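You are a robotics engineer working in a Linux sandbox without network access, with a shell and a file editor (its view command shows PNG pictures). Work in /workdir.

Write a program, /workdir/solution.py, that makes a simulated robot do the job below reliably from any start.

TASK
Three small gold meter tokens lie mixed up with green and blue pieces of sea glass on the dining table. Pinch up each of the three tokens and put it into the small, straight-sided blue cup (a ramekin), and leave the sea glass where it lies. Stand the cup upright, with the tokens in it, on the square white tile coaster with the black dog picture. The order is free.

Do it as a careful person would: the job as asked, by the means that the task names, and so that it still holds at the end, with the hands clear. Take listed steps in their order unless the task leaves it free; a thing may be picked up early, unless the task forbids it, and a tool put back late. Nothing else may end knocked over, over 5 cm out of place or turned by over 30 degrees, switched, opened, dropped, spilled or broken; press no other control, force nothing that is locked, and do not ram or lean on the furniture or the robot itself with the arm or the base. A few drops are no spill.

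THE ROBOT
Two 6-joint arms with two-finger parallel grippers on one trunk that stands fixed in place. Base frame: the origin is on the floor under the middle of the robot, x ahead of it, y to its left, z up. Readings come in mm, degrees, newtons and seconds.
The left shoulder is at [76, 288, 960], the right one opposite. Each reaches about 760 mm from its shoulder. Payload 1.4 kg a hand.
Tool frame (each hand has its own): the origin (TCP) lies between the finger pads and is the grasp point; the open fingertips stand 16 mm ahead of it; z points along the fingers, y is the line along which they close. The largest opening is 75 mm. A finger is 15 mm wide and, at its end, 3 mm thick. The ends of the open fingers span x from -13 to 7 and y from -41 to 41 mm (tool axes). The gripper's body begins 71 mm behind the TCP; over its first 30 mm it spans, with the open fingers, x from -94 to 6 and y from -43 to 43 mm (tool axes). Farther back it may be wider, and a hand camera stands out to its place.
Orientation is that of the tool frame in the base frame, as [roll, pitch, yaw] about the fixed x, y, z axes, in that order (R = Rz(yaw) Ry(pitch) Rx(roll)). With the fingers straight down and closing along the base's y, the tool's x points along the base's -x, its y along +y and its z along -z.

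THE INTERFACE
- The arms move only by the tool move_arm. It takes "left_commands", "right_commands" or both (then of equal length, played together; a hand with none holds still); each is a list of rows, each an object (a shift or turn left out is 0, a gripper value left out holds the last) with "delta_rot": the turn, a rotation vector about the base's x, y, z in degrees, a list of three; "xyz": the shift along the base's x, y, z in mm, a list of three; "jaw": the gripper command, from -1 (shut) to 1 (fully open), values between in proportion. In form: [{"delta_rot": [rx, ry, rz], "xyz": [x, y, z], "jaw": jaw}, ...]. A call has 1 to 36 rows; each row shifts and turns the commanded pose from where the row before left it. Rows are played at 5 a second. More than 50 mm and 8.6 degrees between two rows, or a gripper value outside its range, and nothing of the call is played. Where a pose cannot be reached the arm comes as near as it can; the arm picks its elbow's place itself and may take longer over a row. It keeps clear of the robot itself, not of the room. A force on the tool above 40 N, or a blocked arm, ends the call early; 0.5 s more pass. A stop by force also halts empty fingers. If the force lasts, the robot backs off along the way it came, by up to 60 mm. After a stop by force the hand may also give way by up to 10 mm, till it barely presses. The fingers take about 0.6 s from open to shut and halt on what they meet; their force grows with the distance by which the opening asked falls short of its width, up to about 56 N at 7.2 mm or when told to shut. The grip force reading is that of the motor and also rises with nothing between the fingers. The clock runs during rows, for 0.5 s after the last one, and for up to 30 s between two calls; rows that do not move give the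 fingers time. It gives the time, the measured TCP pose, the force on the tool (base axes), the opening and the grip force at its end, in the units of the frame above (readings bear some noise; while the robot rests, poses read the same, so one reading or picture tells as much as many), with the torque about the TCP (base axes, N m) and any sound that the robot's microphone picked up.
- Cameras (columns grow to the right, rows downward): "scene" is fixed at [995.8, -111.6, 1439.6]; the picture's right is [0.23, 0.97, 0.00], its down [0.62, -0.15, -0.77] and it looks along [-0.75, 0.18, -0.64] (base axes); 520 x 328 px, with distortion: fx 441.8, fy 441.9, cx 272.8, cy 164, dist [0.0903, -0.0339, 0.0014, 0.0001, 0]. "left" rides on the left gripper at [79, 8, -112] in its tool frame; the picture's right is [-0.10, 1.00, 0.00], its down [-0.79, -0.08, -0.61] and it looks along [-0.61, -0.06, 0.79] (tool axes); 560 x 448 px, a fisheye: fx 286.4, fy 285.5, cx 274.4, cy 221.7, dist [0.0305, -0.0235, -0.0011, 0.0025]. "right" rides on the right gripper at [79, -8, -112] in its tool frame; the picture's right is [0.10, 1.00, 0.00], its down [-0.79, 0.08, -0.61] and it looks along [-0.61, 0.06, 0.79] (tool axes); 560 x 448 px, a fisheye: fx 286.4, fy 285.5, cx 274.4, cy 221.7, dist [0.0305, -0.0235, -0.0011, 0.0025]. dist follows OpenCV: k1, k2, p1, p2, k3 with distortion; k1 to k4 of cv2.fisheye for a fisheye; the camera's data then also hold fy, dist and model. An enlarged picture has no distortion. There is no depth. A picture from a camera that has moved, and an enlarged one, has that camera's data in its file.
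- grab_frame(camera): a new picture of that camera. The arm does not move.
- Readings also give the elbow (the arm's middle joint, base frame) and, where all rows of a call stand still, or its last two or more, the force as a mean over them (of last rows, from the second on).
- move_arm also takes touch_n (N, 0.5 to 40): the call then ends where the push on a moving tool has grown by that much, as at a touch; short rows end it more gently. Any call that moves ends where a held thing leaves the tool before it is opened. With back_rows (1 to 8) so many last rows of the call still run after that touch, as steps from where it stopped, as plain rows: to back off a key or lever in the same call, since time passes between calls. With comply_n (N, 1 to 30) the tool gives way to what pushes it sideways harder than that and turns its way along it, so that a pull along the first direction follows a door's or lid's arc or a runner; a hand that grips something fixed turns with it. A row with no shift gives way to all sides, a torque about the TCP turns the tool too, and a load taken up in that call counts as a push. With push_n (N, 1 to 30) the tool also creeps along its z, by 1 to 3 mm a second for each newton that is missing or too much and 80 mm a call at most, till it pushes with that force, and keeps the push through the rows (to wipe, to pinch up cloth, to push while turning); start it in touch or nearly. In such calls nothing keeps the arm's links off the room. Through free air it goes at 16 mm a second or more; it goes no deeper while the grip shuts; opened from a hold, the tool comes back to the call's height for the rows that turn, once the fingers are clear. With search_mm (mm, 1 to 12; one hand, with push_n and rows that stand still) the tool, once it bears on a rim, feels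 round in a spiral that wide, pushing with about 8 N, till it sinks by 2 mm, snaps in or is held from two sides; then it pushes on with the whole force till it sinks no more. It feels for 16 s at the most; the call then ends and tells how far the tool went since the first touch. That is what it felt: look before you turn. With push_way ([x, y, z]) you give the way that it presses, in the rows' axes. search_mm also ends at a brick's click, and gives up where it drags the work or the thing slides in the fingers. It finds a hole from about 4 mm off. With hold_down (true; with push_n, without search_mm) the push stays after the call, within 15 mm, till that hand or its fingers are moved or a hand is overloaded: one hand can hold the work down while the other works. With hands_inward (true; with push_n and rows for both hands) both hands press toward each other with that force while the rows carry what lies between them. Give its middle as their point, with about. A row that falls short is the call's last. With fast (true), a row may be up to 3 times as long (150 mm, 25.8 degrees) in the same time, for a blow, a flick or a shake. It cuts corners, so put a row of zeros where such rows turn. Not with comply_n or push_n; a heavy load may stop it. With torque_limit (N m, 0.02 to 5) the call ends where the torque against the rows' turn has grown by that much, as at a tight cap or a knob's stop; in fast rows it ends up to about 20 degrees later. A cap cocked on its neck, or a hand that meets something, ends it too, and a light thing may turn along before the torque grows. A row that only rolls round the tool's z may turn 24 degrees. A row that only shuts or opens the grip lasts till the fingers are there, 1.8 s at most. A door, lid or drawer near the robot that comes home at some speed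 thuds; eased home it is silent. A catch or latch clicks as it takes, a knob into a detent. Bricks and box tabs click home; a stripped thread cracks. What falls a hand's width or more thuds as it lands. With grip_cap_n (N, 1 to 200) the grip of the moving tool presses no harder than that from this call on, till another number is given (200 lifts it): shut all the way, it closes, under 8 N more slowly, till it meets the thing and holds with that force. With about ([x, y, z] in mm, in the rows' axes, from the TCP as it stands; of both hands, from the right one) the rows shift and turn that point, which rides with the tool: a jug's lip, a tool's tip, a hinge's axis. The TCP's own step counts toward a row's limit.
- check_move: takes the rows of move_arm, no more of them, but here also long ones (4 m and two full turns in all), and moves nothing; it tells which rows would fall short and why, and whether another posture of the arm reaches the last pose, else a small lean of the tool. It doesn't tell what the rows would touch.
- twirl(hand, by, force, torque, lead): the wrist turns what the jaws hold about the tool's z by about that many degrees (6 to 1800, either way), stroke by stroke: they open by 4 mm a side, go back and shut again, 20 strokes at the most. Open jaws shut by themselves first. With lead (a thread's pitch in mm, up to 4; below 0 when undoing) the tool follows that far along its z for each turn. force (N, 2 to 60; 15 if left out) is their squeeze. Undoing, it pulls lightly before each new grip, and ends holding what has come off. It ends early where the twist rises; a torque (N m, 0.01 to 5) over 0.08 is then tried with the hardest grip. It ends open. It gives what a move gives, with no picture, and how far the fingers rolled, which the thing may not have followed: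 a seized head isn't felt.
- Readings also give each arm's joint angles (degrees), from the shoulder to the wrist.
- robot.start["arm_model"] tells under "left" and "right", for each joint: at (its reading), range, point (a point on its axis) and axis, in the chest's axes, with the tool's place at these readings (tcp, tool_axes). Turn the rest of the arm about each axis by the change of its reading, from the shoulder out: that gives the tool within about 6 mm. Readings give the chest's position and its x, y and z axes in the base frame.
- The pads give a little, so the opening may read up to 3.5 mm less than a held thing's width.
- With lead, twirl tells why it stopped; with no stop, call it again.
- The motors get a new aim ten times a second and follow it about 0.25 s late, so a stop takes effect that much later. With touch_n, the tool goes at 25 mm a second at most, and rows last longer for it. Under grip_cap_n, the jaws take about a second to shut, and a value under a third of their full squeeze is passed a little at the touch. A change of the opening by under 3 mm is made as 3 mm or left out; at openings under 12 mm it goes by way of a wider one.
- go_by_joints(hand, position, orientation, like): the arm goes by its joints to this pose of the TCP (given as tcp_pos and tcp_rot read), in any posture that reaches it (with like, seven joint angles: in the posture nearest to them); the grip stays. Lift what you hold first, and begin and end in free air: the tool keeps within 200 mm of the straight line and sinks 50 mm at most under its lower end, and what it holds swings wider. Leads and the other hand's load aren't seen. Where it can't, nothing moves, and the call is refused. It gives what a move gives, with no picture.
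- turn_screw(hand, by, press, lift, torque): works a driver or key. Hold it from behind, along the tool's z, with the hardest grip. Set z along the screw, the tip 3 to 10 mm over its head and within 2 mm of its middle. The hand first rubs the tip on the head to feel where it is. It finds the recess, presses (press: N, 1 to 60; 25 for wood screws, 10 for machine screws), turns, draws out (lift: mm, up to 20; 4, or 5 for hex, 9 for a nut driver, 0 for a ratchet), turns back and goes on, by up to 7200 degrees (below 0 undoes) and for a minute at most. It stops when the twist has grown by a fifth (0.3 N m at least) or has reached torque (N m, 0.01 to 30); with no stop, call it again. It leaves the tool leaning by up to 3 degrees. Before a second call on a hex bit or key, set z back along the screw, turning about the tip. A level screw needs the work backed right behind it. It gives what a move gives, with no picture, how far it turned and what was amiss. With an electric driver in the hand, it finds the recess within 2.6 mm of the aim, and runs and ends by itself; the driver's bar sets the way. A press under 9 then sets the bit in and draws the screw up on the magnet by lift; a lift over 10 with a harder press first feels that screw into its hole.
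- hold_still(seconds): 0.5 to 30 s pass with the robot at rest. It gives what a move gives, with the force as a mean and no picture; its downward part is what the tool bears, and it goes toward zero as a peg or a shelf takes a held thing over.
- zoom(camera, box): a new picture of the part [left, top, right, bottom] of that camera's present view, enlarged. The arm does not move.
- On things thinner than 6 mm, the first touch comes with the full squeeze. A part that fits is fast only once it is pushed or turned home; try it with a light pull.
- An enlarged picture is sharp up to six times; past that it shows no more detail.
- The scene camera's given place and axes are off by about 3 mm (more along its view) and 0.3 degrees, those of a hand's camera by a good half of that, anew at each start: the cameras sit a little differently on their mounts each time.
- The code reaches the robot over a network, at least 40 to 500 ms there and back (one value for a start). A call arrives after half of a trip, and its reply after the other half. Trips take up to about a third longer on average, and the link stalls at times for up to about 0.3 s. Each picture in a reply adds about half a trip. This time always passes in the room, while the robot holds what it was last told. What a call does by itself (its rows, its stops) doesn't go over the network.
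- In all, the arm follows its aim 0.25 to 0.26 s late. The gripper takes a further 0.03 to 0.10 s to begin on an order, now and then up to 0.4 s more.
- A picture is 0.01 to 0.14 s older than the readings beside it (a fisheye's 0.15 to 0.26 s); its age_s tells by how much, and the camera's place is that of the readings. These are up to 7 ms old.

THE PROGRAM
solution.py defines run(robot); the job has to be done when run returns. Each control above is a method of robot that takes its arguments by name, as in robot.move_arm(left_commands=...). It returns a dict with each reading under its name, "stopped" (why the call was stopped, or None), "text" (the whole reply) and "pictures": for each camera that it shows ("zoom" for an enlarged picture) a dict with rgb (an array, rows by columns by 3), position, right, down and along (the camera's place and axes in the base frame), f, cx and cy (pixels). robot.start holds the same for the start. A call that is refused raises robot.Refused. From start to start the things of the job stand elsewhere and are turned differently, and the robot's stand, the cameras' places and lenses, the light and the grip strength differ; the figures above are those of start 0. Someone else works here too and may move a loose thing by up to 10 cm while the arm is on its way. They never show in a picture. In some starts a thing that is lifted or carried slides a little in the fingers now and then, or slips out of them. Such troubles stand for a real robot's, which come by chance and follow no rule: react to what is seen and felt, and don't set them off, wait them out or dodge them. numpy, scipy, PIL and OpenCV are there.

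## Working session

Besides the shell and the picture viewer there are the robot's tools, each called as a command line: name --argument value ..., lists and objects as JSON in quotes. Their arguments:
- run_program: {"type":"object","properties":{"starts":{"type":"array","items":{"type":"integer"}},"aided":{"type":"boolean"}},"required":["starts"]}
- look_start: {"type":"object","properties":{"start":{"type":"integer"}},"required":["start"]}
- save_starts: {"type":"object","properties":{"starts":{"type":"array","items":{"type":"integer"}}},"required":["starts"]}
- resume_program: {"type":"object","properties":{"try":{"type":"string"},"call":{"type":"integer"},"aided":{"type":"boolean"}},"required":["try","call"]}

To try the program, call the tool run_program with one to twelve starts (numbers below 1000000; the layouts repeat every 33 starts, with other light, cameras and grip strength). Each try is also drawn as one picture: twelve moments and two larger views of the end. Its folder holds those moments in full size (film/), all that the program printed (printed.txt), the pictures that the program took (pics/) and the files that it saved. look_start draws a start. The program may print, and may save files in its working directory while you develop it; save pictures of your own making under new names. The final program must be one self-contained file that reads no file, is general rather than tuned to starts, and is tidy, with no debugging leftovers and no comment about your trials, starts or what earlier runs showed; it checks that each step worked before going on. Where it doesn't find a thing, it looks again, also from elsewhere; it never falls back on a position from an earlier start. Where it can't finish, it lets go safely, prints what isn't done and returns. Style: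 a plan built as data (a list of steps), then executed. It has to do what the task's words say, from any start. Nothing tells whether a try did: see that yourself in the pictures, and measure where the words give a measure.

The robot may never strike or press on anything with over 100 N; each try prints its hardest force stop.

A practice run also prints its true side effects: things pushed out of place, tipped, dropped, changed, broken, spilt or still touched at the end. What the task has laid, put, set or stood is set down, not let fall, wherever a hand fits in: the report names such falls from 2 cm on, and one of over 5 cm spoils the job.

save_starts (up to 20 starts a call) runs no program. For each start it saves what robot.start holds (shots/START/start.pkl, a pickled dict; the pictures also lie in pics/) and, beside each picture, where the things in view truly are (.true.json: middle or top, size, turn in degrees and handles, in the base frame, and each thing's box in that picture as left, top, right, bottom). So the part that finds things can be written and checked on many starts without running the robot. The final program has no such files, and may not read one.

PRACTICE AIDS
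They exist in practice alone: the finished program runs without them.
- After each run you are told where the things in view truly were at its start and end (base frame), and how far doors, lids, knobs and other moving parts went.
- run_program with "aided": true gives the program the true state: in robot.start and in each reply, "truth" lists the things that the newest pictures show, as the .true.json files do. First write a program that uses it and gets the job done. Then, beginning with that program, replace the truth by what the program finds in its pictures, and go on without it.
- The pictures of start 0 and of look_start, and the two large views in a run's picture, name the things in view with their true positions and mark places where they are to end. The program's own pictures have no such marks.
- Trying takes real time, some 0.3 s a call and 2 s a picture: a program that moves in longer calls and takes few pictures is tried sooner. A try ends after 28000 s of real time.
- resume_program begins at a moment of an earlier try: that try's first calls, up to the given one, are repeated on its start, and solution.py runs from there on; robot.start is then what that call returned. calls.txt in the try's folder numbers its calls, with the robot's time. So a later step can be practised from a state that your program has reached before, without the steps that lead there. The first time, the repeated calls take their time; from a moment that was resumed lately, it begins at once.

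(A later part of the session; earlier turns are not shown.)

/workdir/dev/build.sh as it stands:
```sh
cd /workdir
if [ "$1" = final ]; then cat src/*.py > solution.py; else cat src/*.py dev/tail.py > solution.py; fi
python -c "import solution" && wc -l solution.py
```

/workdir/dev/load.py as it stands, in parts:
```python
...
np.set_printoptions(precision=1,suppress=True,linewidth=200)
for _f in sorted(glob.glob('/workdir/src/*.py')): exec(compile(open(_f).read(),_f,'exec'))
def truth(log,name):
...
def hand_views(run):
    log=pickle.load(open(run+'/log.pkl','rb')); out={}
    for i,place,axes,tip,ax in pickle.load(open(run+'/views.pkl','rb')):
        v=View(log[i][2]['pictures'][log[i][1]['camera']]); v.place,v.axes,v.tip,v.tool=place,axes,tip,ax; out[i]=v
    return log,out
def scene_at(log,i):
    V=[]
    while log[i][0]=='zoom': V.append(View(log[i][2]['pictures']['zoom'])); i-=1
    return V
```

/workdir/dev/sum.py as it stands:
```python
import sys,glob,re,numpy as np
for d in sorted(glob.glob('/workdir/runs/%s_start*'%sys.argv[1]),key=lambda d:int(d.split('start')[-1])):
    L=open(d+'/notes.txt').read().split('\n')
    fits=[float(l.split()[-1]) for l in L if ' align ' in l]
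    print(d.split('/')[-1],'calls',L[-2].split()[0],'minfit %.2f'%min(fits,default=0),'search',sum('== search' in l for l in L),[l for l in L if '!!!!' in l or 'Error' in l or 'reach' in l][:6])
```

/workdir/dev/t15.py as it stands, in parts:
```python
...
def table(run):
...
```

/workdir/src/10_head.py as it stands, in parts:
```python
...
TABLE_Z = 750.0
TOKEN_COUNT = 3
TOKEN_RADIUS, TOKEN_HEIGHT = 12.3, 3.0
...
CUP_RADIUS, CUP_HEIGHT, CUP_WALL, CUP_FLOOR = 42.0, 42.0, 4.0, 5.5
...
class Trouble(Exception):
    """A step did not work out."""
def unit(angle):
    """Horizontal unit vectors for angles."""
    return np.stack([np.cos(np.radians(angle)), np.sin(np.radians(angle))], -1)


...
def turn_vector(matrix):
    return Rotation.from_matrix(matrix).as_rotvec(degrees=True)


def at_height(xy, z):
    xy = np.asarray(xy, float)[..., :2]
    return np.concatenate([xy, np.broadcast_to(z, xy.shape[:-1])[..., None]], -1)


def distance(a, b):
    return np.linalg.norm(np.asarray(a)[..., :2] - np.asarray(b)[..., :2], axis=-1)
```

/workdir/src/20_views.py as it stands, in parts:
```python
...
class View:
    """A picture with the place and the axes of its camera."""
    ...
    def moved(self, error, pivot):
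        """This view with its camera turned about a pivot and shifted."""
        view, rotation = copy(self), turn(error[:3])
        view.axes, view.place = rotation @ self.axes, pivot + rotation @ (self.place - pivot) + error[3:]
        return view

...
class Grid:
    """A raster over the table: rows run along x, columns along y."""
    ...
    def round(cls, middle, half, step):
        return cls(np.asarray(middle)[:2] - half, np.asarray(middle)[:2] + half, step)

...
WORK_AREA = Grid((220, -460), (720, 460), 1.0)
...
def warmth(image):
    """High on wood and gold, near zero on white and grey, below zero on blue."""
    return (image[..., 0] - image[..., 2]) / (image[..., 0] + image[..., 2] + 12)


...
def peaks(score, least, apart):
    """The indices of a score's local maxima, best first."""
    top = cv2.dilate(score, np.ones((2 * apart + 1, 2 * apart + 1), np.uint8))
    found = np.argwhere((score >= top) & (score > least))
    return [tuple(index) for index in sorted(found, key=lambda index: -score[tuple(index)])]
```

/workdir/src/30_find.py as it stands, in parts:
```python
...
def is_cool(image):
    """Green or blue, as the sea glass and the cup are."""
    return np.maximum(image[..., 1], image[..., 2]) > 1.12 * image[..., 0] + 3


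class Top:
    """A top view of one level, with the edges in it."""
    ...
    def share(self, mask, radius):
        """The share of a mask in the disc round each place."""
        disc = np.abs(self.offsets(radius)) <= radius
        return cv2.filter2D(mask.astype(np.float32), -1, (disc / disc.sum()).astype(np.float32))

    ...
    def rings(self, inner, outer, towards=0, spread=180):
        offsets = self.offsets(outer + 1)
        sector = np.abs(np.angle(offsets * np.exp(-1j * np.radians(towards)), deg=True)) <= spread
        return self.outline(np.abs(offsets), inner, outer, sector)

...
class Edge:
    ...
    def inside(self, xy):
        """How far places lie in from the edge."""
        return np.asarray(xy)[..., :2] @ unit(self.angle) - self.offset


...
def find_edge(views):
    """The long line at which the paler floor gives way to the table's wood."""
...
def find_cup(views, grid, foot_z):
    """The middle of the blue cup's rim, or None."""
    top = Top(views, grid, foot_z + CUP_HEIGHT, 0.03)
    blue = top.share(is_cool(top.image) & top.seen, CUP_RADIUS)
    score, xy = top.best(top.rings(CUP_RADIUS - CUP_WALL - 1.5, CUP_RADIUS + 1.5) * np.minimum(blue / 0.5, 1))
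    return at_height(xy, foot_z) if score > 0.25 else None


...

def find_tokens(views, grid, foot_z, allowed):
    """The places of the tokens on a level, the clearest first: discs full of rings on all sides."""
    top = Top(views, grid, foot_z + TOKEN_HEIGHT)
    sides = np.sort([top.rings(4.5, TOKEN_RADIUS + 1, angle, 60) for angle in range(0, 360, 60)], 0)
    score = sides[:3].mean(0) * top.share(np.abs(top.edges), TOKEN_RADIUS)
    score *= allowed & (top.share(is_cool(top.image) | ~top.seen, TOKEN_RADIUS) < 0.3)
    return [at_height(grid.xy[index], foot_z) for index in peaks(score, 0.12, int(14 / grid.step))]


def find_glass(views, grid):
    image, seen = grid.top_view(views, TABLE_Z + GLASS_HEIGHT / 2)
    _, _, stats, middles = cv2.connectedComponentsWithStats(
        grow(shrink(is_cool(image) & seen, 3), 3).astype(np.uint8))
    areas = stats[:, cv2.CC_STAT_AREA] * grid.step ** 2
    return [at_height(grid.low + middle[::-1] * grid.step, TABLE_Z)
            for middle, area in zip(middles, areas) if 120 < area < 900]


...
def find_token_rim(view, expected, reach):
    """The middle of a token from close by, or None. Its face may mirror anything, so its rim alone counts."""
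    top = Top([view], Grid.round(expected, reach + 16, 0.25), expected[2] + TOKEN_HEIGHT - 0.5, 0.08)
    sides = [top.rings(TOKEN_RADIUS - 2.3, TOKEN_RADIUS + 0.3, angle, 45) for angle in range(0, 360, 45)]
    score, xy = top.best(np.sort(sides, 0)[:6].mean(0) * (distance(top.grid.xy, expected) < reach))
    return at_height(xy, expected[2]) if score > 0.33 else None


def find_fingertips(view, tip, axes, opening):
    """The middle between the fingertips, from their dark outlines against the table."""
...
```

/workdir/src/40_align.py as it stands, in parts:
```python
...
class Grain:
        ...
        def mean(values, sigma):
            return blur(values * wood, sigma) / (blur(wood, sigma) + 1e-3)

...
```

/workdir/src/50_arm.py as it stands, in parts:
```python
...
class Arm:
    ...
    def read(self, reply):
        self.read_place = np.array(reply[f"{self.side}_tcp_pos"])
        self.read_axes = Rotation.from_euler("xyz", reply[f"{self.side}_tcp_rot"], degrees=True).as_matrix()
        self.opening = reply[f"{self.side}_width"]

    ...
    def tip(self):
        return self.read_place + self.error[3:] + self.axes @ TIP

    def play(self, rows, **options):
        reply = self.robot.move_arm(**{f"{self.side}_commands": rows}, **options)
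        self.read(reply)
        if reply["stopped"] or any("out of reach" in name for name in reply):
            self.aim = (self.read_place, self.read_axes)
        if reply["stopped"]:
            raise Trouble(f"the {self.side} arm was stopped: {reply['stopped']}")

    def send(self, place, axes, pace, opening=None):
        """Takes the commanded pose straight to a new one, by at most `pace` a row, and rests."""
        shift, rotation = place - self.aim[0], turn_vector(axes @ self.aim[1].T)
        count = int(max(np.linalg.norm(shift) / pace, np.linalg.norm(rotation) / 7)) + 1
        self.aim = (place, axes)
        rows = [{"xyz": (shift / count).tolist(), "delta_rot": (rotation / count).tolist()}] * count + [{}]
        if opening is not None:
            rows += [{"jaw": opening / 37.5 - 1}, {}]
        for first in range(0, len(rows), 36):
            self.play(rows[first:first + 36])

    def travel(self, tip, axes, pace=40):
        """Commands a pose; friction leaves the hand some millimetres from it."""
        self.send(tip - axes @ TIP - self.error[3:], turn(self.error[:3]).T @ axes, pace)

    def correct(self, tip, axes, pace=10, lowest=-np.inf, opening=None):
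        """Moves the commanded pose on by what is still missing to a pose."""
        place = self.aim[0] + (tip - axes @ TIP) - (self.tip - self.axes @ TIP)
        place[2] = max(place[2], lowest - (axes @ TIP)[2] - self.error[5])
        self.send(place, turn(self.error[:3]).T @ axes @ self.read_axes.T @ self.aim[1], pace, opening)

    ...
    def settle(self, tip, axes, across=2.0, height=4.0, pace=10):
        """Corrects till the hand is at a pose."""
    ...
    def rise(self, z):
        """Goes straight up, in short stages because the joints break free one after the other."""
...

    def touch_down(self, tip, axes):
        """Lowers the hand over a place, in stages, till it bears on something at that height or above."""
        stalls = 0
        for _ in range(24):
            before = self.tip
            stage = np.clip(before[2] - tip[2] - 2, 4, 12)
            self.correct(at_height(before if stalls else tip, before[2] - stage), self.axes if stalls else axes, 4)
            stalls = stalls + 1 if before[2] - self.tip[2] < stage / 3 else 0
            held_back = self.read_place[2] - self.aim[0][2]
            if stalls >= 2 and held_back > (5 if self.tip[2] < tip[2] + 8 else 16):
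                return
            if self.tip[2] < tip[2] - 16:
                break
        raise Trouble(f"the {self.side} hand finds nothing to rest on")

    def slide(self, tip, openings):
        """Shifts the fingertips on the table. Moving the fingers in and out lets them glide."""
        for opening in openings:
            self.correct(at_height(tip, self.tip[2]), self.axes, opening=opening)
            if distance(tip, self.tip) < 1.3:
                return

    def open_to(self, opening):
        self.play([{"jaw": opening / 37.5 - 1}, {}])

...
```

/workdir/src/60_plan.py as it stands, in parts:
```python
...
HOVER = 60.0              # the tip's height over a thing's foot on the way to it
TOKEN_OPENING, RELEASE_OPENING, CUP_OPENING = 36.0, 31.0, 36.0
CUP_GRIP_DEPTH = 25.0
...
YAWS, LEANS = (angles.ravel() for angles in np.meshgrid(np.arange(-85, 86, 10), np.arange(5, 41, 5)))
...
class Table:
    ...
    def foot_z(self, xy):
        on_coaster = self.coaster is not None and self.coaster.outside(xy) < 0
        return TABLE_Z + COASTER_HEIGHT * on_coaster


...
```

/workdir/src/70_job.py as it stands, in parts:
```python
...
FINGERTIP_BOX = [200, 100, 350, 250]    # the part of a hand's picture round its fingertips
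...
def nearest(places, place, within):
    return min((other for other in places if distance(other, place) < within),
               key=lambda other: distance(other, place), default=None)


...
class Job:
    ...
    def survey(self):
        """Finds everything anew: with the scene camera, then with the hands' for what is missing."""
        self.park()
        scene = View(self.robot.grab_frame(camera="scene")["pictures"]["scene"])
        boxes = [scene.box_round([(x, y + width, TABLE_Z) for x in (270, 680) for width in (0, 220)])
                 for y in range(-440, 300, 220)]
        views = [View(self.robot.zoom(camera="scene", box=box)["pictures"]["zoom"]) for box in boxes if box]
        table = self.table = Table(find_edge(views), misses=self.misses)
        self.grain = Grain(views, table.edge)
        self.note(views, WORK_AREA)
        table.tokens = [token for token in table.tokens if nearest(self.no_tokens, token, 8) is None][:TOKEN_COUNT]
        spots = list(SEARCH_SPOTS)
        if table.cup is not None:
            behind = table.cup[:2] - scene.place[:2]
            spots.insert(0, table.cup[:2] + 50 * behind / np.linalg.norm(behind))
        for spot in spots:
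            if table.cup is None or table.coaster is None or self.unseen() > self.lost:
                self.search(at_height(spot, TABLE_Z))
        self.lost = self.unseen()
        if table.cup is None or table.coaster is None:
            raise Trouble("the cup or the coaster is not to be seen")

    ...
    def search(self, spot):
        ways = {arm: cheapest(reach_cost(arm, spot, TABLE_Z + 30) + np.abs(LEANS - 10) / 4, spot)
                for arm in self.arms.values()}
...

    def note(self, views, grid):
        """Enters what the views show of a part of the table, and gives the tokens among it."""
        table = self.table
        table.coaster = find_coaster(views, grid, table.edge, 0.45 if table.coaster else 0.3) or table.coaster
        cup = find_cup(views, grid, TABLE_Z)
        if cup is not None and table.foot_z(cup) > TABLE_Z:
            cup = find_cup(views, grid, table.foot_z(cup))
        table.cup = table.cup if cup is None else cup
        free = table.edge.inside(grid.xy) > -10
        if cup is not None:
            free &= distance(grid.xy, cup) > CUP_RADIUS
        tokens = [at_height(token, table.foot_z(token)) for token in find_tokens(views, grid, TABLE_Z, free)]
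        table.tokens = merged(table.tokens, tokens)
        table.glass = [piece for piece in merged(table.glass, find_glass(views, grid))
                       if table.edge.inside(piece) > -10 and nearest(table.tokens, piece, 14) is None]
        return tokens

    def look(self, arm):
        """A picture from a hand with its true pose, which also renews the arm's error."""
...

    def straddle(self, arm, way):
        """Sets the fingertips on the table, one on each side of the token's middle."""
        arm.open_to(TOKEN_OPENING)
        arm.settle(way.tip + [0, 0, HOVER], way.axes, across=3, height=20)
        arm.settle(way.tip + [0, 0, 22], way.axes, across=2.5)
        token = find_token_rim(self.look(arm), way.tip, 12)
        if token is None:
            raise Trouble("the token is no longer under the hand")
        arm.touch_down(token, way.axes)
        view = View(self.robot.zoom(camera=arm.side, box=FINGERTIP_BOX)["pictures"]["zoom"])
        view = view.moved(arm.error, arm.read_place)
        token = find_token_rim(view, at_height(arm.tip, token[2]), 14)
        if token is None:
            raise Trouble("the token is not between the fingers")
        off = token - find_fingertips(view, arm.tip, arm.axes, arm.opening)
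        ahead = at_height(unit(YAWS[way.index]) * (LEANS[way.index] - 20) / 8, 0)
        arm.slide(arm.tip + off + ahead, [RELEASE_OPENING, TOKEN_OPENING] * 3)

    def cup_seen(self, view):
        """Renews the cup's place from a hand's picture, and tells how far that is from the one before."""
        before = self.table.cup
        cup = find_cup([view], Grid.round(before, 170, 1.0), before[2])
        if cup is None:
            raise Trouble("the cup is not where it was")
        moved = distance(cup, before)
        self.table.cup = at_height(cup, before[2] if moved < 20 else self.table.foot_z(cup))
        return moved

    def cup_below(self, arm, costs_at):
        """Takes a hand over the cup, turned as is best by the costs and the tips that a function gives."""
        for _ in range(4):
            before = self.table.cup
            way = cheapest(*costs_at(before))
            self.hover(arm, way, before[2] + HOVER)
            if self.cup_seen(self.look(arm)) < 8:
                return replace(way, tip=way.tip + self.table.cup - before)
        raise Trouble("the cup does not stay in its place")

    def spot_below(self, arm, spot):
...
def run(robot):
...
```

View /tmp/v.png

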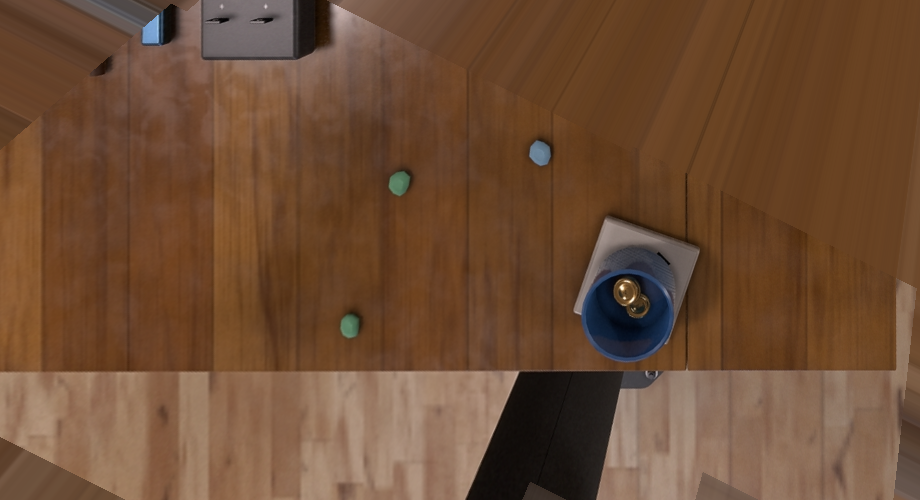

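```bash
cd /workdir; cat > dev/t16.py <<'EOF'
exec(open('/workdir/dev/load.py').read())
from multiprocessing import Pool
def truths(s):
    T={}
    for f in glob.glob(f'shots/{s%33}/pics/*.true.json'):
        j=json.load(open(f)); j=j if isinstance(j,list) else j['things']
        for t in j:
            if t['name']=='meter token': T[tuple(t['centre'])]=1
    return [np.array(t,float) for t in T]
def token_scores(views,grid,allowed):
    top = Top(views, grid, TABLE_Z + TOKEN_HEIGHT)
    sides = np.sort([top.rings(4.5, TOKEN_RADIUS + 1, angle, 60) for angle in range(0, 360, 60)], 0)
    score = sides[:3].mean(0) * top.share(np.abs(top.edges), TOKEN_RADIUS)
    score *= allowed & (top.share(is_cool(top.image) | ~top.seen, TOKEN_RADIUS) < 0.3)
    w=top.share(warmth(top.image),TOKEN_RADIUS)
    return [(grid.xy[i],score[i],w[i]) for i in peaks(score,0.08,14)]
def one(run):
    log=pickle.load(open(run+'/log.pkl','rb')); s=int(run.split('start')[-1]); T=truths(s)
    idx=[i for i in range(1,len(log)) if log[i][0]=='zoom' and log[i][1]['camera']=='scene' and (i+1==len(log) or log[i+1][0]!='zoom')]
    if not idx: return ''
    V=scene_at(log,idx[0]); e=find_edge(V); cup=find_cup(V,WORK_AREA,750.)
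    S=token_scores(V,WORK_AREA,(e.inside(WORK_AREA.xy)>-10)&(distance(WORK_AREA.xy,cup)>42))
    out=run[5:]+' '+' '.join('%s%.2f/%.2f'%('' if nearest(T,p,22) is not None else 'F',s,w) for p,s,w in S)
    if run[5:8] in('007','010'):
        log,H=hand_views(run); tr=[];fa=[]
        for i,v in H.items():
            if v.tip[2]<795: continue
            g=Grid.round(v.tip,170,1.); c=find_cup([v],g,750.); al=e.inside(g.xy)>-10
            if c is not None: al&=distance(g.xy,c)>42
            for p,s,w in token_scores([v],g,al):
                if s>0.1: (tr if nearest(T,p,28) is not None else fa).append((w,s))
        out+='\n    hand true minw %.2f; others '%min(tr)[0]+' '.join('%.2f/%.2f'%(s,w) for w,s in fa[:12])
    return out
with Pool(4) as p: print('\n'.join(p.map(one,sorted(r for r in glob.glob('runs/0*') if r[5:8] in('005','006','007','010')))))
EOF
nproc; python dev/t16.py
```

```text
2
005_start13 0.29/0.43 0.20/0.43 0.19/0.44
005_start16 0.52/0.26 0.35/0.33 0.26/0.34
005_start17 0.32/0.38 0.23/0.39 0.23/0.31
005_start2 0.26/0.29 0.26/0.41 F0.10/0.18 F0.08/0.18
005_start20 0.45/0.31 0.41/0.28 0.37/0.31 F0.11/0.12 F0.09/0.12
005_start22 0.27/0.35 0.25/0.36 0.23/0.35 F0.10/0.12 F0.10/0.12 F0.09/0.26
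005_start23 0.53/0.40 0.37/0.42 0.33/0.41 F0.12/0.24 F0.12/0.20 F0.09/0.20
005_start24 0.47/0.35 0.36/0.36 0.34/0.37
005_start30 0.48/0.32 0.25/0.36 0.18/0.17 F0.09/0.14 F0.08/0.15
005_start34 0.31/0.39 0.27/0.44 0.18/0.40 F0.12/0.16 F0.10/0.16
005_start44 0.45/0.33 0.39/0.36 0.31/0.36 F0.09/0.18
005_start6 0.39/0.39 0.36/0.42 0.29/0.42
006_start0 0.46/0.31 0.46/0.36 0.25/0.36
007_start11 0.50/0.28 0.47/0.30 0.39/0.29 F0.10/0.12
    hand true minw 0.25; others 0.12/0.41 0.10/0.03 0.11/0.10 0.16/0.10
007_start12 0.33/0.34 0.21/0.33 0.18/0.34 F0.14/0.39 F0.12/0.06
    hand true minw 0.28; others 0.11/0.08 0.24/0.39 0.20/0.42 0.11/0.12 0.12/0.12 0.11/0.14
007_start16 0.53/0.26 0.38/0.33 0.25/0.34
    hand true minw 0.31; others 0.21/0.11 0.21/0.43 0.14/0.15 0.14/0.16 0.19/0.16 0.12/0.14 0.11/0.38 0.13/0.14 0.10/0.10 0.16/0.44 0.16/0.42 0.17/0.44
007_start2 0.26/0.42 0.25/0.29 F0.11/0.18 F0.09/0.18
    hand true minw 0.36; others 
007_start23 0.51/0.40 0.39/0.41 0.35/0.41 F0.11/0.19 F0.11/0.20 F0.10/0.23
    hand true minw 0.39; others 0.35/0.41 0.13/0.13 0.22/0.37 0.11/0.16 0.11/0.15 0.15/0.06 0.16/0.17 0.17/0.17 0.10/0.16 0.17/0.17 0.12/0.18 0.11/0.38
007_start30 0.47/0.32 0.25/0.36 0.18/0.17 F0.09/0.15 F0.08/0.15
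    hand true minw 0.22; others 0.21/0.44
010_start11 0.50/0.28 0.47/0.30 0.39/0.29 F0.09/0.12
    hand true minw 0.28; others 0.14/0.37 0.13/0.43 0.15/0.37 0.13/0.35
010_start12 0.33/0.34 0.21/0.33 0.18/0.34 F0.14/0.39 F0.12/0.06
    hand true minw 0.13; others 0.12/0.09 0.23/0.35 0.13/0.37 0.13/0.42 0.11/0.11 0.13/0.12 0.17/0.38 0.12/0.12 0.13/0.12
010_start16 0.53/0.26 0.38/0.33 0.25/0.34
    hand true minw 0.38; others 0.17/0.17 0.23/0.45 0.11/0.14 0.12/0.13 0.19/0.46 0.10/0.12 0.24/0.44 0.28/0.43 0.21/0.45 0.12/0.14 0.12/0.15
010_start17 0.32/0.38 0.24/0.40 0.19/0.32 F0.09/0.12 F0.08/0.16
    hand true minw 0.34; others 0.19/0.40 0.16/0.39 0.12/0.11 0.15/0.10
010_start2 0.26/0.42 0.25/0.29 F0.11/0.18 F0.09/0.18
    hand true minw 0.39; others 0.15/0.46 0.13/0.44 0.10/0.23 0.10/0.36
010_start30 0.47/0.32 0.25/0.36 0.18/0.17 F0.09/0.15 F0.08/0.15
    hand true minw 0.33; others 0.23/0.41 0.16/0.43 0.13/0.38 0.12/0.20 0.11/0.20 0.13/0.19 0.11/0.20 0.11/0.39 0.11/0.20
```

```bash
cd /workdir; python - <<'EOF'
def sub(p,a,b,new):
    p='/workdir/src/'+p; s=open(p).read(); i=s.index(a); j=s.index(b,i); open(p,'w').write(s[:i]+new+s[j:])
def rep(p,a,new):
    p='/workdir/src/'+p; s=open(p).read(); assert s.count(a)==1,(a,s.count(a)); open(p,'w').write(s.replace(a,new))
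open('/workdir/dev/ed.py','w').write('''def sub(p,a,b,new):
    p='/workdir/src/'+p; s=open(p).read(); i=s.index(a); j=s.index(b,i); open(p,'w').write(s[:i]+new+s[j:])
def rep(p,a,new):
    p='/workdir/src/'+p; s=open(p).read(); assert s.count(a)==1,(a,s.count(a)); open(p,'w').write(s.replace(a,new))
''')
sub('30_find.py','def find_tokens','def find_glass','''def find_tokens(views, grid, allowed, wanted):
    """The places of golden discs that are full of rings. Faint ones count only up to the number wanted."""
    top = Top(views, grid, TABLE_Z + TOKEN_HEIGHT)
    sides = np.sort([top.rings(4.5, TOKEN_RADIUS + 1, angle, 60) for angle in range(0, 360, 60)], 0)
    golden = np.clip(top.share(warmth(top.image), TOKEN_RADIUS) / 0.27, 0, 1)
    score = sides[:3].mean(0) * top.share(np.abs(top.edges), TOKEN_RADIUS) * golden
    score *= allowed & (top.share(is_cool(top.image) | ~top.seen, TOKEN_RADIUS) < 0.3)
    return [grid.xy[index] for rank, index in enumerate(peaks(score, 0.12, int(14 / grid.step)))
            if rank < wanted or score[index] > 0.2]


''')
sub('50_arm.py','    def send(','    def travel(','''    def send(self, place, axes, pace):
        """Takes the commanded pose straight to a new one, by at most `pace` a row, and rests."""
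        shift, rotation = place - self.aim[0], turn_vector(axes @ self.aim[1].T)
        count = int(max(np.linalg.norm(shift) / pace, np.linalg.norm(rotation) / 7)) + 1
        self.aim = (place, axes)
        rows = [{"xyz": (shift / count).tolist(), "delta_rot": (rotation / count).tolist()}] * count + [{}]
        for first in range(0, len(rows), 36):
            self.play(rows[first:first + 36])

''')
rep('50_arm.py',', lowest=-np.inf, opening=None):',', lowest=-np.inf):')
rep('50_arm.py','@ self.aim[1], pace, opening)','@ self.aim[1], pace)')
sub('50_arm.py','    def touch_down(','    def open_to(','''    def touch_down(self, tip, axes):
        """Lowers the hand over a place, in stages, till it bears on something at that height or above.

        It steers only while it is surely free: steering in touch would wind the soft joints up.
        """
        stalls = 0
        for _ in range(24):
            before = self.tip
            stage = np.clip(before[2] - tip[2] - 6, 4, 12)
            free = not stalls and before[2] > tip[2] + 8
            self.correct(at_height(tip if free else before, before[2] - stage), axes if free else self.axes, 4)
            stalls = stalls + 1 if before[2] - self.tip[2] < stage / 3 else 0
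            held_back = self.read_place[2] - self.aim[0][2]
            if stalls >= 2 and held_back > (5 if self.tip[2] < tip[2] + 8 else 16):
                return
            if self.tip[2] < tip[2] - 16:
                break
        raise Trouble(f"the {self.side} hand finds nothing to rest on")

    def outward(self, place):
        """The level direction from the shoulder to a place."""
        return at_height((place - self.joints.points[0])[:2] / distance(place, self.joints.points[0]), 0)

''')
sub('70_job.py','    def straddle(','    def cup_seen(','''    def straddle(self, arm, way):
        """Sets the fingertips on the table, one on each side of the token's middle.

        They come down slanting toward the shoulder, which keeps each joint's friction on one side.
        """
        along, across = at_height(unit(YAWS[way.index] + np.array([0, 90])), 0)
        ahead = along * (LEANS[way.index] - 22) / 8
        approach = 3 * arm.outward(way.tip) + [0, 0, 22]
        arm.open_to(TOKEN_OPENING)
        arm.settle(way.tip + [0, 0, HOVER], way.axes, across=4, height=20)
        arm.settle(way.tip + approach, way.axes, across=3)
        token = find_token_rim(self.look(arm), way.tip, 12)
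        if token is None:
            self.no_tokens.append(way.tip)
            raise Trouble("no token shows under the hand")
        target = token + ahead
        for tolerance in (2.0, 2.5, 3.0, 3.5, 4.0):
            arm.touch_down(target, way.axes)
            arm.open_to(NEARLY_SHUT)
            off = self.token_from_fingertips(arm) + ahead
            if abs(off @ along) < tolerance and abs(off @ across) < 4:
                return
            target = at_height(arm.tip + off, token[2])
            arm.open_to(TOKEN_OPENING)
            arm.rise(token[2] + 30)
            arm.settle(target + approach, way.axes, across=3)
        raise Trouble("the fingers do not come down beside the token")

    def token_from_fingertips(self, arm):
        """Where the token lies from between the fingertips, while they rest on the table."""
        view = View(self.robot.zoom(camera=arm.side, box=FINGERTIP_BOX)["pictures"]["zoom"])
        view = view.moved(arm.error, arm.read_place)
        token = find_token_rim(view, arm.tip, 14)
        if token is None:
            raise Trouble("the token is not between the fingers")
        return token - find_fingertips(view, arm.tip, arm.axes, arm.opening)

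''')
rep('60_plan.py','TOKEN_OPENING, RELEASE_OPENING, CUP_OPENING = 36.0, 31.0, 36.0','TOKEN_OPENING, NEARLY_SHUT, RELEASE_OPENING, CUP_OPENING = 36.0, 29.0, 31.0, 36.0')
rep('70_job.py','''        self.note(views, WORK_AREA)
        table.tokens = [token for token in table.tokens if nearest(self.no_tokens, token, 8) is None][:TOKEN_COUNT]
''','''        self.note(views, WORK_AREA, self.no_tokens)
''')
rep('70_job.py','def note(self, views, grid):','def note(self, views, grid, no_tokens=()):')
rep('70_job.py','''        if cup is not None:
            free &= distance(grid.xy, cup) > CUP_RADIUS
        tokens = [at_height(token, table.foot_z(token)) for token in find_tokens(views, grid, TABLE_Z, free)]
''','''        if cup is not None:
            free &= distance(grid.xy, cup) > CUP_RADIUS
        for place in no_tokens:
            free &= distance(grid.xy, place) > TOKEN_RADIUS
        tokens = [at_height(token, table.foot_z(token))
                  for token in find_tokens(views, grid, free, TOKEN_COUNT - self.in_cup)]
''')
EOF
cat > dev/pin.py <<'EOF'
# one line per landing: target->landing error (along, across), lag, after nearly shut, measured off, shut shift
import sys,glob,re,numpy as np
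P=lambda l:np.array(eval(re.search(r'\[.*?\]',l).group()))
for d in sorted(sum([glob.glob('/workdir/runs/%s*'%a) for a in sys.argv[1:]],[])):
    L=open(d+'/notes.txt').read().split('\n'); cur=''
    for i,l in enumerate(L):
        if '== ' in l: cur=l
        if '> touch_down' in l and 'pinch' in cur:
            g=P(l); j=i+1; T=[]
            while ' tip ' in L[j]: T.append(L[j]); j+=1
            yaw=float(re.search(r' y(\S+)',l).group(1)); u=np.array([np.cos(np.radians(yaw)),np.sin(np.radians(yaw))]); v=np.array([-u[1],u[0]])
            f=lambda p:'(%4.1f %4.1f)'%(p[:2]@u,p[:2]@v)
            s='%s %3s %s %s'%(d.split('start')[-1],l.split()[0],cur.split()[3][0],' '.join(l.split()[-3:-1]))
            if len(T)<2: print(s,L[j][:60]); continue
            s+=' n%d z%4.1f land%s lag%s dith%s'%(len(T)-1,P(T[-1])[2]-g[2],f(P(T[-2])-g),f(P(T[-2].split('lag')[1])),f(P(T[-1])-P(T[-2])))
            if 'find_fing' in L[j+1]:
                s+=' tip-tok'+f(P(L[j+1])-P(L[j])); w=float(re.search(r' w (\S+)',L[j+2]).group(1))
                if w<33:
                    k=j
                    while '==' not in L[k] and '!!!!' not in L[k]: k+=1
                    s+=' SHUT%s w%.1f %s'%(f(P(L[j+2])-P(T[-1])),w,L[k][:50] if '!!!!' in L[k] else 'ok')
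            else: s+=' '+L[j+1][:60]
            print(s)
EOF
sh dev/build.sh
```

```text
1170 solution.py
```

run_program --starts '[2,12,16,30]'

```text
start 2: the program ran to its end; ended at 262 s after 201 calls; force stops 0; side effects: none; picture: runs/011_start2/film.png
truly, at the start (base frame, mm): meter token middle [314.0, -62.0, 751.0], turned 127.0 degrees; ramekin middle [390.0, -47.0, 771.0], turned 119.0 degrees; meter token middle [320.0, -15.0, 751.0], turned 177.0 degrees; meter token middle [497.0, -16.0, 751.0], turned 94.0 degrees; tile coaster middle [371.0, -289.0, 754.0], turned 15.0 degrees; sea glass middle [349.0, 110.0, 754.0], turned 180.0 degrees; sea glass middle [491.0, 60.0, 754.0], turned 180.0 degrees; sea glass middle [521.0, -80.0, 754.0], turned 180.0 degrees; candle lid middle [700.0, -200.0, 852.0], turned 180.0 degrees; jar candle middle [700.0, -200.0, 800.0], turned 180.0 degrees
truly, at the end (base frame, mm): meter token middle [357.0, -294.0, 771.0], turned 119.0 degrees; ramekin middle [368.0, -291.0, 779.0], turned 100.0 degrees; meter token middle [358.0, -293.0, 768.0], turned -136.0 degrees; meter token middle [359.0, -290.0, 765.0], turned 80.0 degrees; tile coaster middle [371.0, -289.0, 754.0], turned 15.0 degrees; sea glass middle [349.0, 110.0, 754.0], turned 180.0 degrees; remote control battery flap middle [602.0, 450.0, 768.0], turned to -0.0 degrees (shut 0.0, open 125.0)
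truly, parts that move: remote control battery flap turns from 0 (shut) to 125 (open) degrees: -0 at the start, -0 to -0 on the way, -0 at the end; front charger bay slides from 0 (shut) to 0 (open) mm: -0 at the start, -0 to -0 on the way, -0 at the end; back charger bay slides from 0 (shut) to 0 (open) mm: -0 at the start, -0 to -0 on the way, -0 at the end
The tokens are in the cup, which stands on the coaster.

start 12: the program ran to its end; ended at 242 s after 175 calls; force stops 0; side effects: none; picture: runs/011_start12/film.png
truly, at the start (base frame, mm): meter token middle [371.0, -7.0, 751.0], turned 154.0 degrees; ramekin middle [480.0, -40.0, 771.0], turned 180.0 degrees; meter token middle [491.0, 32.0, 751.0], turned -101.0 degrees; meter token middle [449.0, 122.0, 751.0], turned -103.0 degrees; tile coaster middle [445.0, -176.0, 754.0], turned -109.0 degrees; sea glass middle [399.0, 110.0, 754.0], turned 180.0 degrees; sea glass middle [541.0, 60.0, 754.0], turned 180.0 degrees; sea glass middle [571.0, -80.0, 754.0], turned 180.0 degrees
truly, at the end (base frame, mm): meter token middle [425.0, -178.0, 765.0], turned 138.0 degrees; ramekin middle [440.0, -174.0, 779.0], turned 166.0 degrees; meter token middle [440.0, -171.0, 771.0], turned -74.0 degrees; meter token middle [443.0, -170.0, 767.0], turned -118.0 degrees; tile coaster middle [445.0, -176.0, 754.0], turned -109.0 degrees; sea glass middle [399.0, 110.0, 754.0], turned 180.0 degrees
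truly, parts that move: back charger bay slides from 0 (shut) to 0 (open) mm: -0 at the start, -0 to -0 on the way, -0 at the end; front charger bay slides from 0 (shut) to 0 (open) mm: -0 at the start, -0 to -0 on the way, -0 at the end; remote control battery flap turns from 0 (shut) to 125 (open) degrees: -0 at the start, -0 to -0 on the way, -0 at the end; lighter switch slides from 0 (shut) to 10 (open) mm: 0 at the start, 0 to 0 on the way, 0 at the end; remote control channel up button slides from 0 (shut) to 2 (open) mm: -0 at the start, -0 to -0 on the way, -0 at the end
The tokens are in the cup, which stands on the coaster.

start 16: the program ran to its end; ended at 229 s after 191 calls; force stops 0; side effects: none; picture: runs/011_start16/film.png
truly, at the start (base frame, mm): meter token middle [455.0, 95.0, 751.0], turned 61.0 degrees; ramekin middle [506.0, 19.0, 771.0], turned 0.0 degrees; meter token middle [420.0, -13.0, 751.0], turned -61.0 degrees; meter token middle [538.0, 88.0, 751.0], turned 7.0 degrees; tile coaster middle [450.0, -138.0, 754.0], turned -116.0 degrees; sea glass middle [449.0, 160.0, 754.0], turned 180.0 degrees; sea glass middle [591.0, 110.0, 754.0], turned 180.0 degrees; sea glass middle [621.0, -30.0, 754.0], turned 180.0 degrees
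truly, at the end (base frame, mm): ramekin middle [449.0, -142.0, 779.0], turned 4.0 degrees; meter token middle [446.0, -139.0, 771.0], turned 4.0 degrees; tile coaster middle [450.0, -138.0, 754.0], turned -116.0 degrees; sea glass middle [449.0, 160.0, 754.0], turned 180.0 degrees
truly, parts that move: back charger bay slides from 0 (shut) to 0 (open) mm: -0 at the start, -0 to -0 on the way, -0 at the end; front charger bay slides from 0 (shut) to 0 (open) mm: -0 at the start, -0 to -0 on the way, -0 at the end; lighter switch slides from 0 (shut) to 10 (open) mm: 0 at the start, 0 to 0 on the way, 0 at the end; remote control battery flap turns from 0 (shut) to 125 (open) degrees: -0 at the start, -0 to -0 on the way, -0 at the end
The tokens are in the cup, which stands on the coaster.

start 30: the program ran to its end; ended at 253 s after 184 calls; force stops 0; side effects: none; picture: runs/011_start30/film.png
truly, at the start (base frame, mm): meter token middle [499.0, -2.0, 751.0], turned 27.0 degrees; ramekin middle [563.0, 25.0, 771.0], turned -175.0 degrees; meter token middle [473.0, 85.0, 751.0], turned 62.0 degrees; meter token middle [559.0, 218.0, 751.0], turned 58.0 degrees; tile coaster middle [525.0, -193.0, 754.0], turned 96.0 degrees; sea glass middle [499.0, 160.0, 754.0], turned 180.0 degrees; sea glass middle [641.0, 110.0, 754.0], turned 180.0 degrees; sea glass middle [671.0, -30.0, 754.0], turned 180.0 degrees
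truly, at the end (base frame, mm): meter token middle [526.0, -192.0, 771.0], turned 37.0 degrees; ramekin middle [525.0, -193.0, 779.0], turned -174.0 degrees; meter token middle [528.0, -195.0, 765.0], turned 63.0 degrees; meter token middle [530.0, -197.0, 768.0], turned 48.0 degrees; tile coaster middle [525.0, -193.0, 754.0], turned 96.0 degrees; sea glass middle [499.0, 160.0, 754.0], turned 180.0 degrees
truly, parts that move: back charger bay slides from 0 (shut) to 0 (open) mm: -0 at the start, -0 to -0 on the way, -0 at the end; front charger bay slides from 0 (shut) to 0 (open) mm: -0 at the start, -0 to -0 on the way, -0 at the end; lighter switch slides from 0 (shut) to 10 (open) mm: 0 at the start, 0 to 0 on the way, 0 at the end; remote control battery flap turns from 0 (shut) to 125 (open) degrees: -0 at the start, -0 to -0 on the way, -0 at the end; remote control channel up button slides from 0 (shut) to 2 (open) mm: -0 at the start, -0 to -0 on the way, -0 at the end; remote control channel down button slides from 0 (shut) to 2 (open) mm: -0 at the start, -0 to -0 on the way, -0 at the end
The tokens are in the cup, which stands on the coaster.
```

```bash
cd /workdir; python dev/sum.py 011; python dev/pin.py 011
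```

```text
011_start2 calls 201 minfit 0.31 search 1 []
011_start12 calls 175 minfit 0.38 search 0 []
011_start16 calls 191 minfit 0.18 search 0 []
011_start30 calls 184 minfit 0.39 search 0 []
12  13 r y35 l10.0 n5 z-0.2 land(-0.9 -0.0) lag( 2.4 -0.9) dith( 0.5  0.3) tip-tok(-2.9  2.1) SHUT( 0.1  0.0) w23.5 ok
12  50 l y-25 l15.0 n6 z-1.8 land( 0.3  0.1) lag( 2.7  2.4) dith( 0.5  0.1) tip-tok(-1.1 -0.8) SHUT( 0.9  0.3) w22.8 ok
12  89 l y-85 l30.0 n6 z-1.2 land( 0.1  0.1) lag( 2.7  1.0) dith( 0.3 -0.0) tip-tok(-3.7  0.1)
12 105 l y-85 l30.0 n6 z-0.6 land( 0.5 -0.1) lag( 2.7  2.5) dith( 0.2 -0.3) tip-tok( 1.2 -0.2) SHUT( 0.5 -0.1) w23.8 ok
16  13 l y-45 l15.0 n5 z 0.4 land( 1.2 -0.4) lag( 3.3  3.0) dith( 0.4  0.1) tip-tok(-3.9 -1.8)
16  28 l y-45 l15.0 n5 z 0.5 land(-0.4  0.0) lag( 3.5  0.1) dith(-0.0 -1.1) tip-tok(-1.2 -2.1) SHUT( 0.5  0.1) w23.4 ok
16  64 l y-45 l15.0 n5 z-0.1 land(-0.7  0.8) lag( 2.3  1.0) dith(-0.1 -1.3) tip-tok(-7.6 -0.4)
16  79 l y-45 l15.0 n5 z-0.3 land(-1.1 -1.6) lag( 0.4  1.4) dith( 0.1 -0.7) tip-tok(-2.3 -1.5) SHUT( 0.1 -0.2) w22.8 ok
16 113 l y-35 l30.0 n4 z 2.4 land(-1.2 -0.2) lag( 1.5 -1.5) dith( 1.9  0.8) tip-tok(-4.4 -0.8)
16 126 l y-35 l30.0 n4 z 2.6 land(-1.1  0.1) lag( 2.4 -1.6) dith( 0.5  0.8) tip-tok( 0.2  0.1) SHUT( 1.9  0.6) w22.8 ok
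2  15 r y35 l20.0 n6 z-1.6 land(-0.7  0.0) lag( 2.9  1.2) dith( 0.1  0.0) tip-tok(-7.7 -0.7)
2  31 r y35 l20.0 n6 z-1.7 land( 0.7 -0.4) lag( 3.0 -0.2) dith( 0.3  0.1) tip-tok( 0.7 -1.6) SHUT( 0.3 -0.5) w22.9 ok
2  69 r y-25 l20.0 n6 z-1.4 land( 0.5  1.3) lag( 0.0  3.8) dith(-0.4  0.5) tip-tok(-4.2 -0.7)
2  85 r y-25 l20.0 n6 z-1.5 land( 1.2  0.5) lag( 0.3  3.2) dith(-0.2  0.6) tip-tok( 0.2  1.0) SHUT( 0.1  0.0) w22.9 ok
2 122 r y25 l20.0 n6 z-1.8 land(-0.3  0.6) lag( 2.2  2.1) dith( 0.3 -0.0) tip-tok(-5.9 -0.4)
2 137 r y25 l20.0 n6 z-1.9 land( 0.3 -0.0) lag( 1.6  3.6) dith( 0.3 -0.1) tip-tok( 0.2 -0.3) SHUT( 0.6  0.2) w23.1 ok
30  13 l y-25 l15.0 n4 z 1.8 land(-0.9 -0.1) lag( 2.8  1.1) dith(-0.0  0.3) tip-tok(-3.0 -1.4)
30  26 l y-25 l15.0 n5 z 1.4 land(-0.3 -0.6) lag( 2.8 -1.8) dith( 0.2  0.8) tip-tok(-1.5 -0.5) SHUT( 0.2  0.2) w23.8 ok
30  62 l y-15 l15.0 n5 z 1.9 land( 1.6  0.5) lag( 3.1 -0.3) dith(-0.0  0.1) tip-tok( 2.0  0.1)
30  77 l y-15 l15.0 n5 z 1.7 land(-2.1 -0.4) lag(-0.0 -0.6) dith( 0.6  0.3) tip-tok(-2.9  0.5) SHUT( 0.9  0.1) w22.9 ok
30 116 r y25 l25.0 n6 z-1.6 land( 0.4  0.2) lag( 3.5 -0.1) dith( 0.5  2.0) tip-tok(-1.2  2.4) SHUT( 3.3  0.9) w22.9 ok
```

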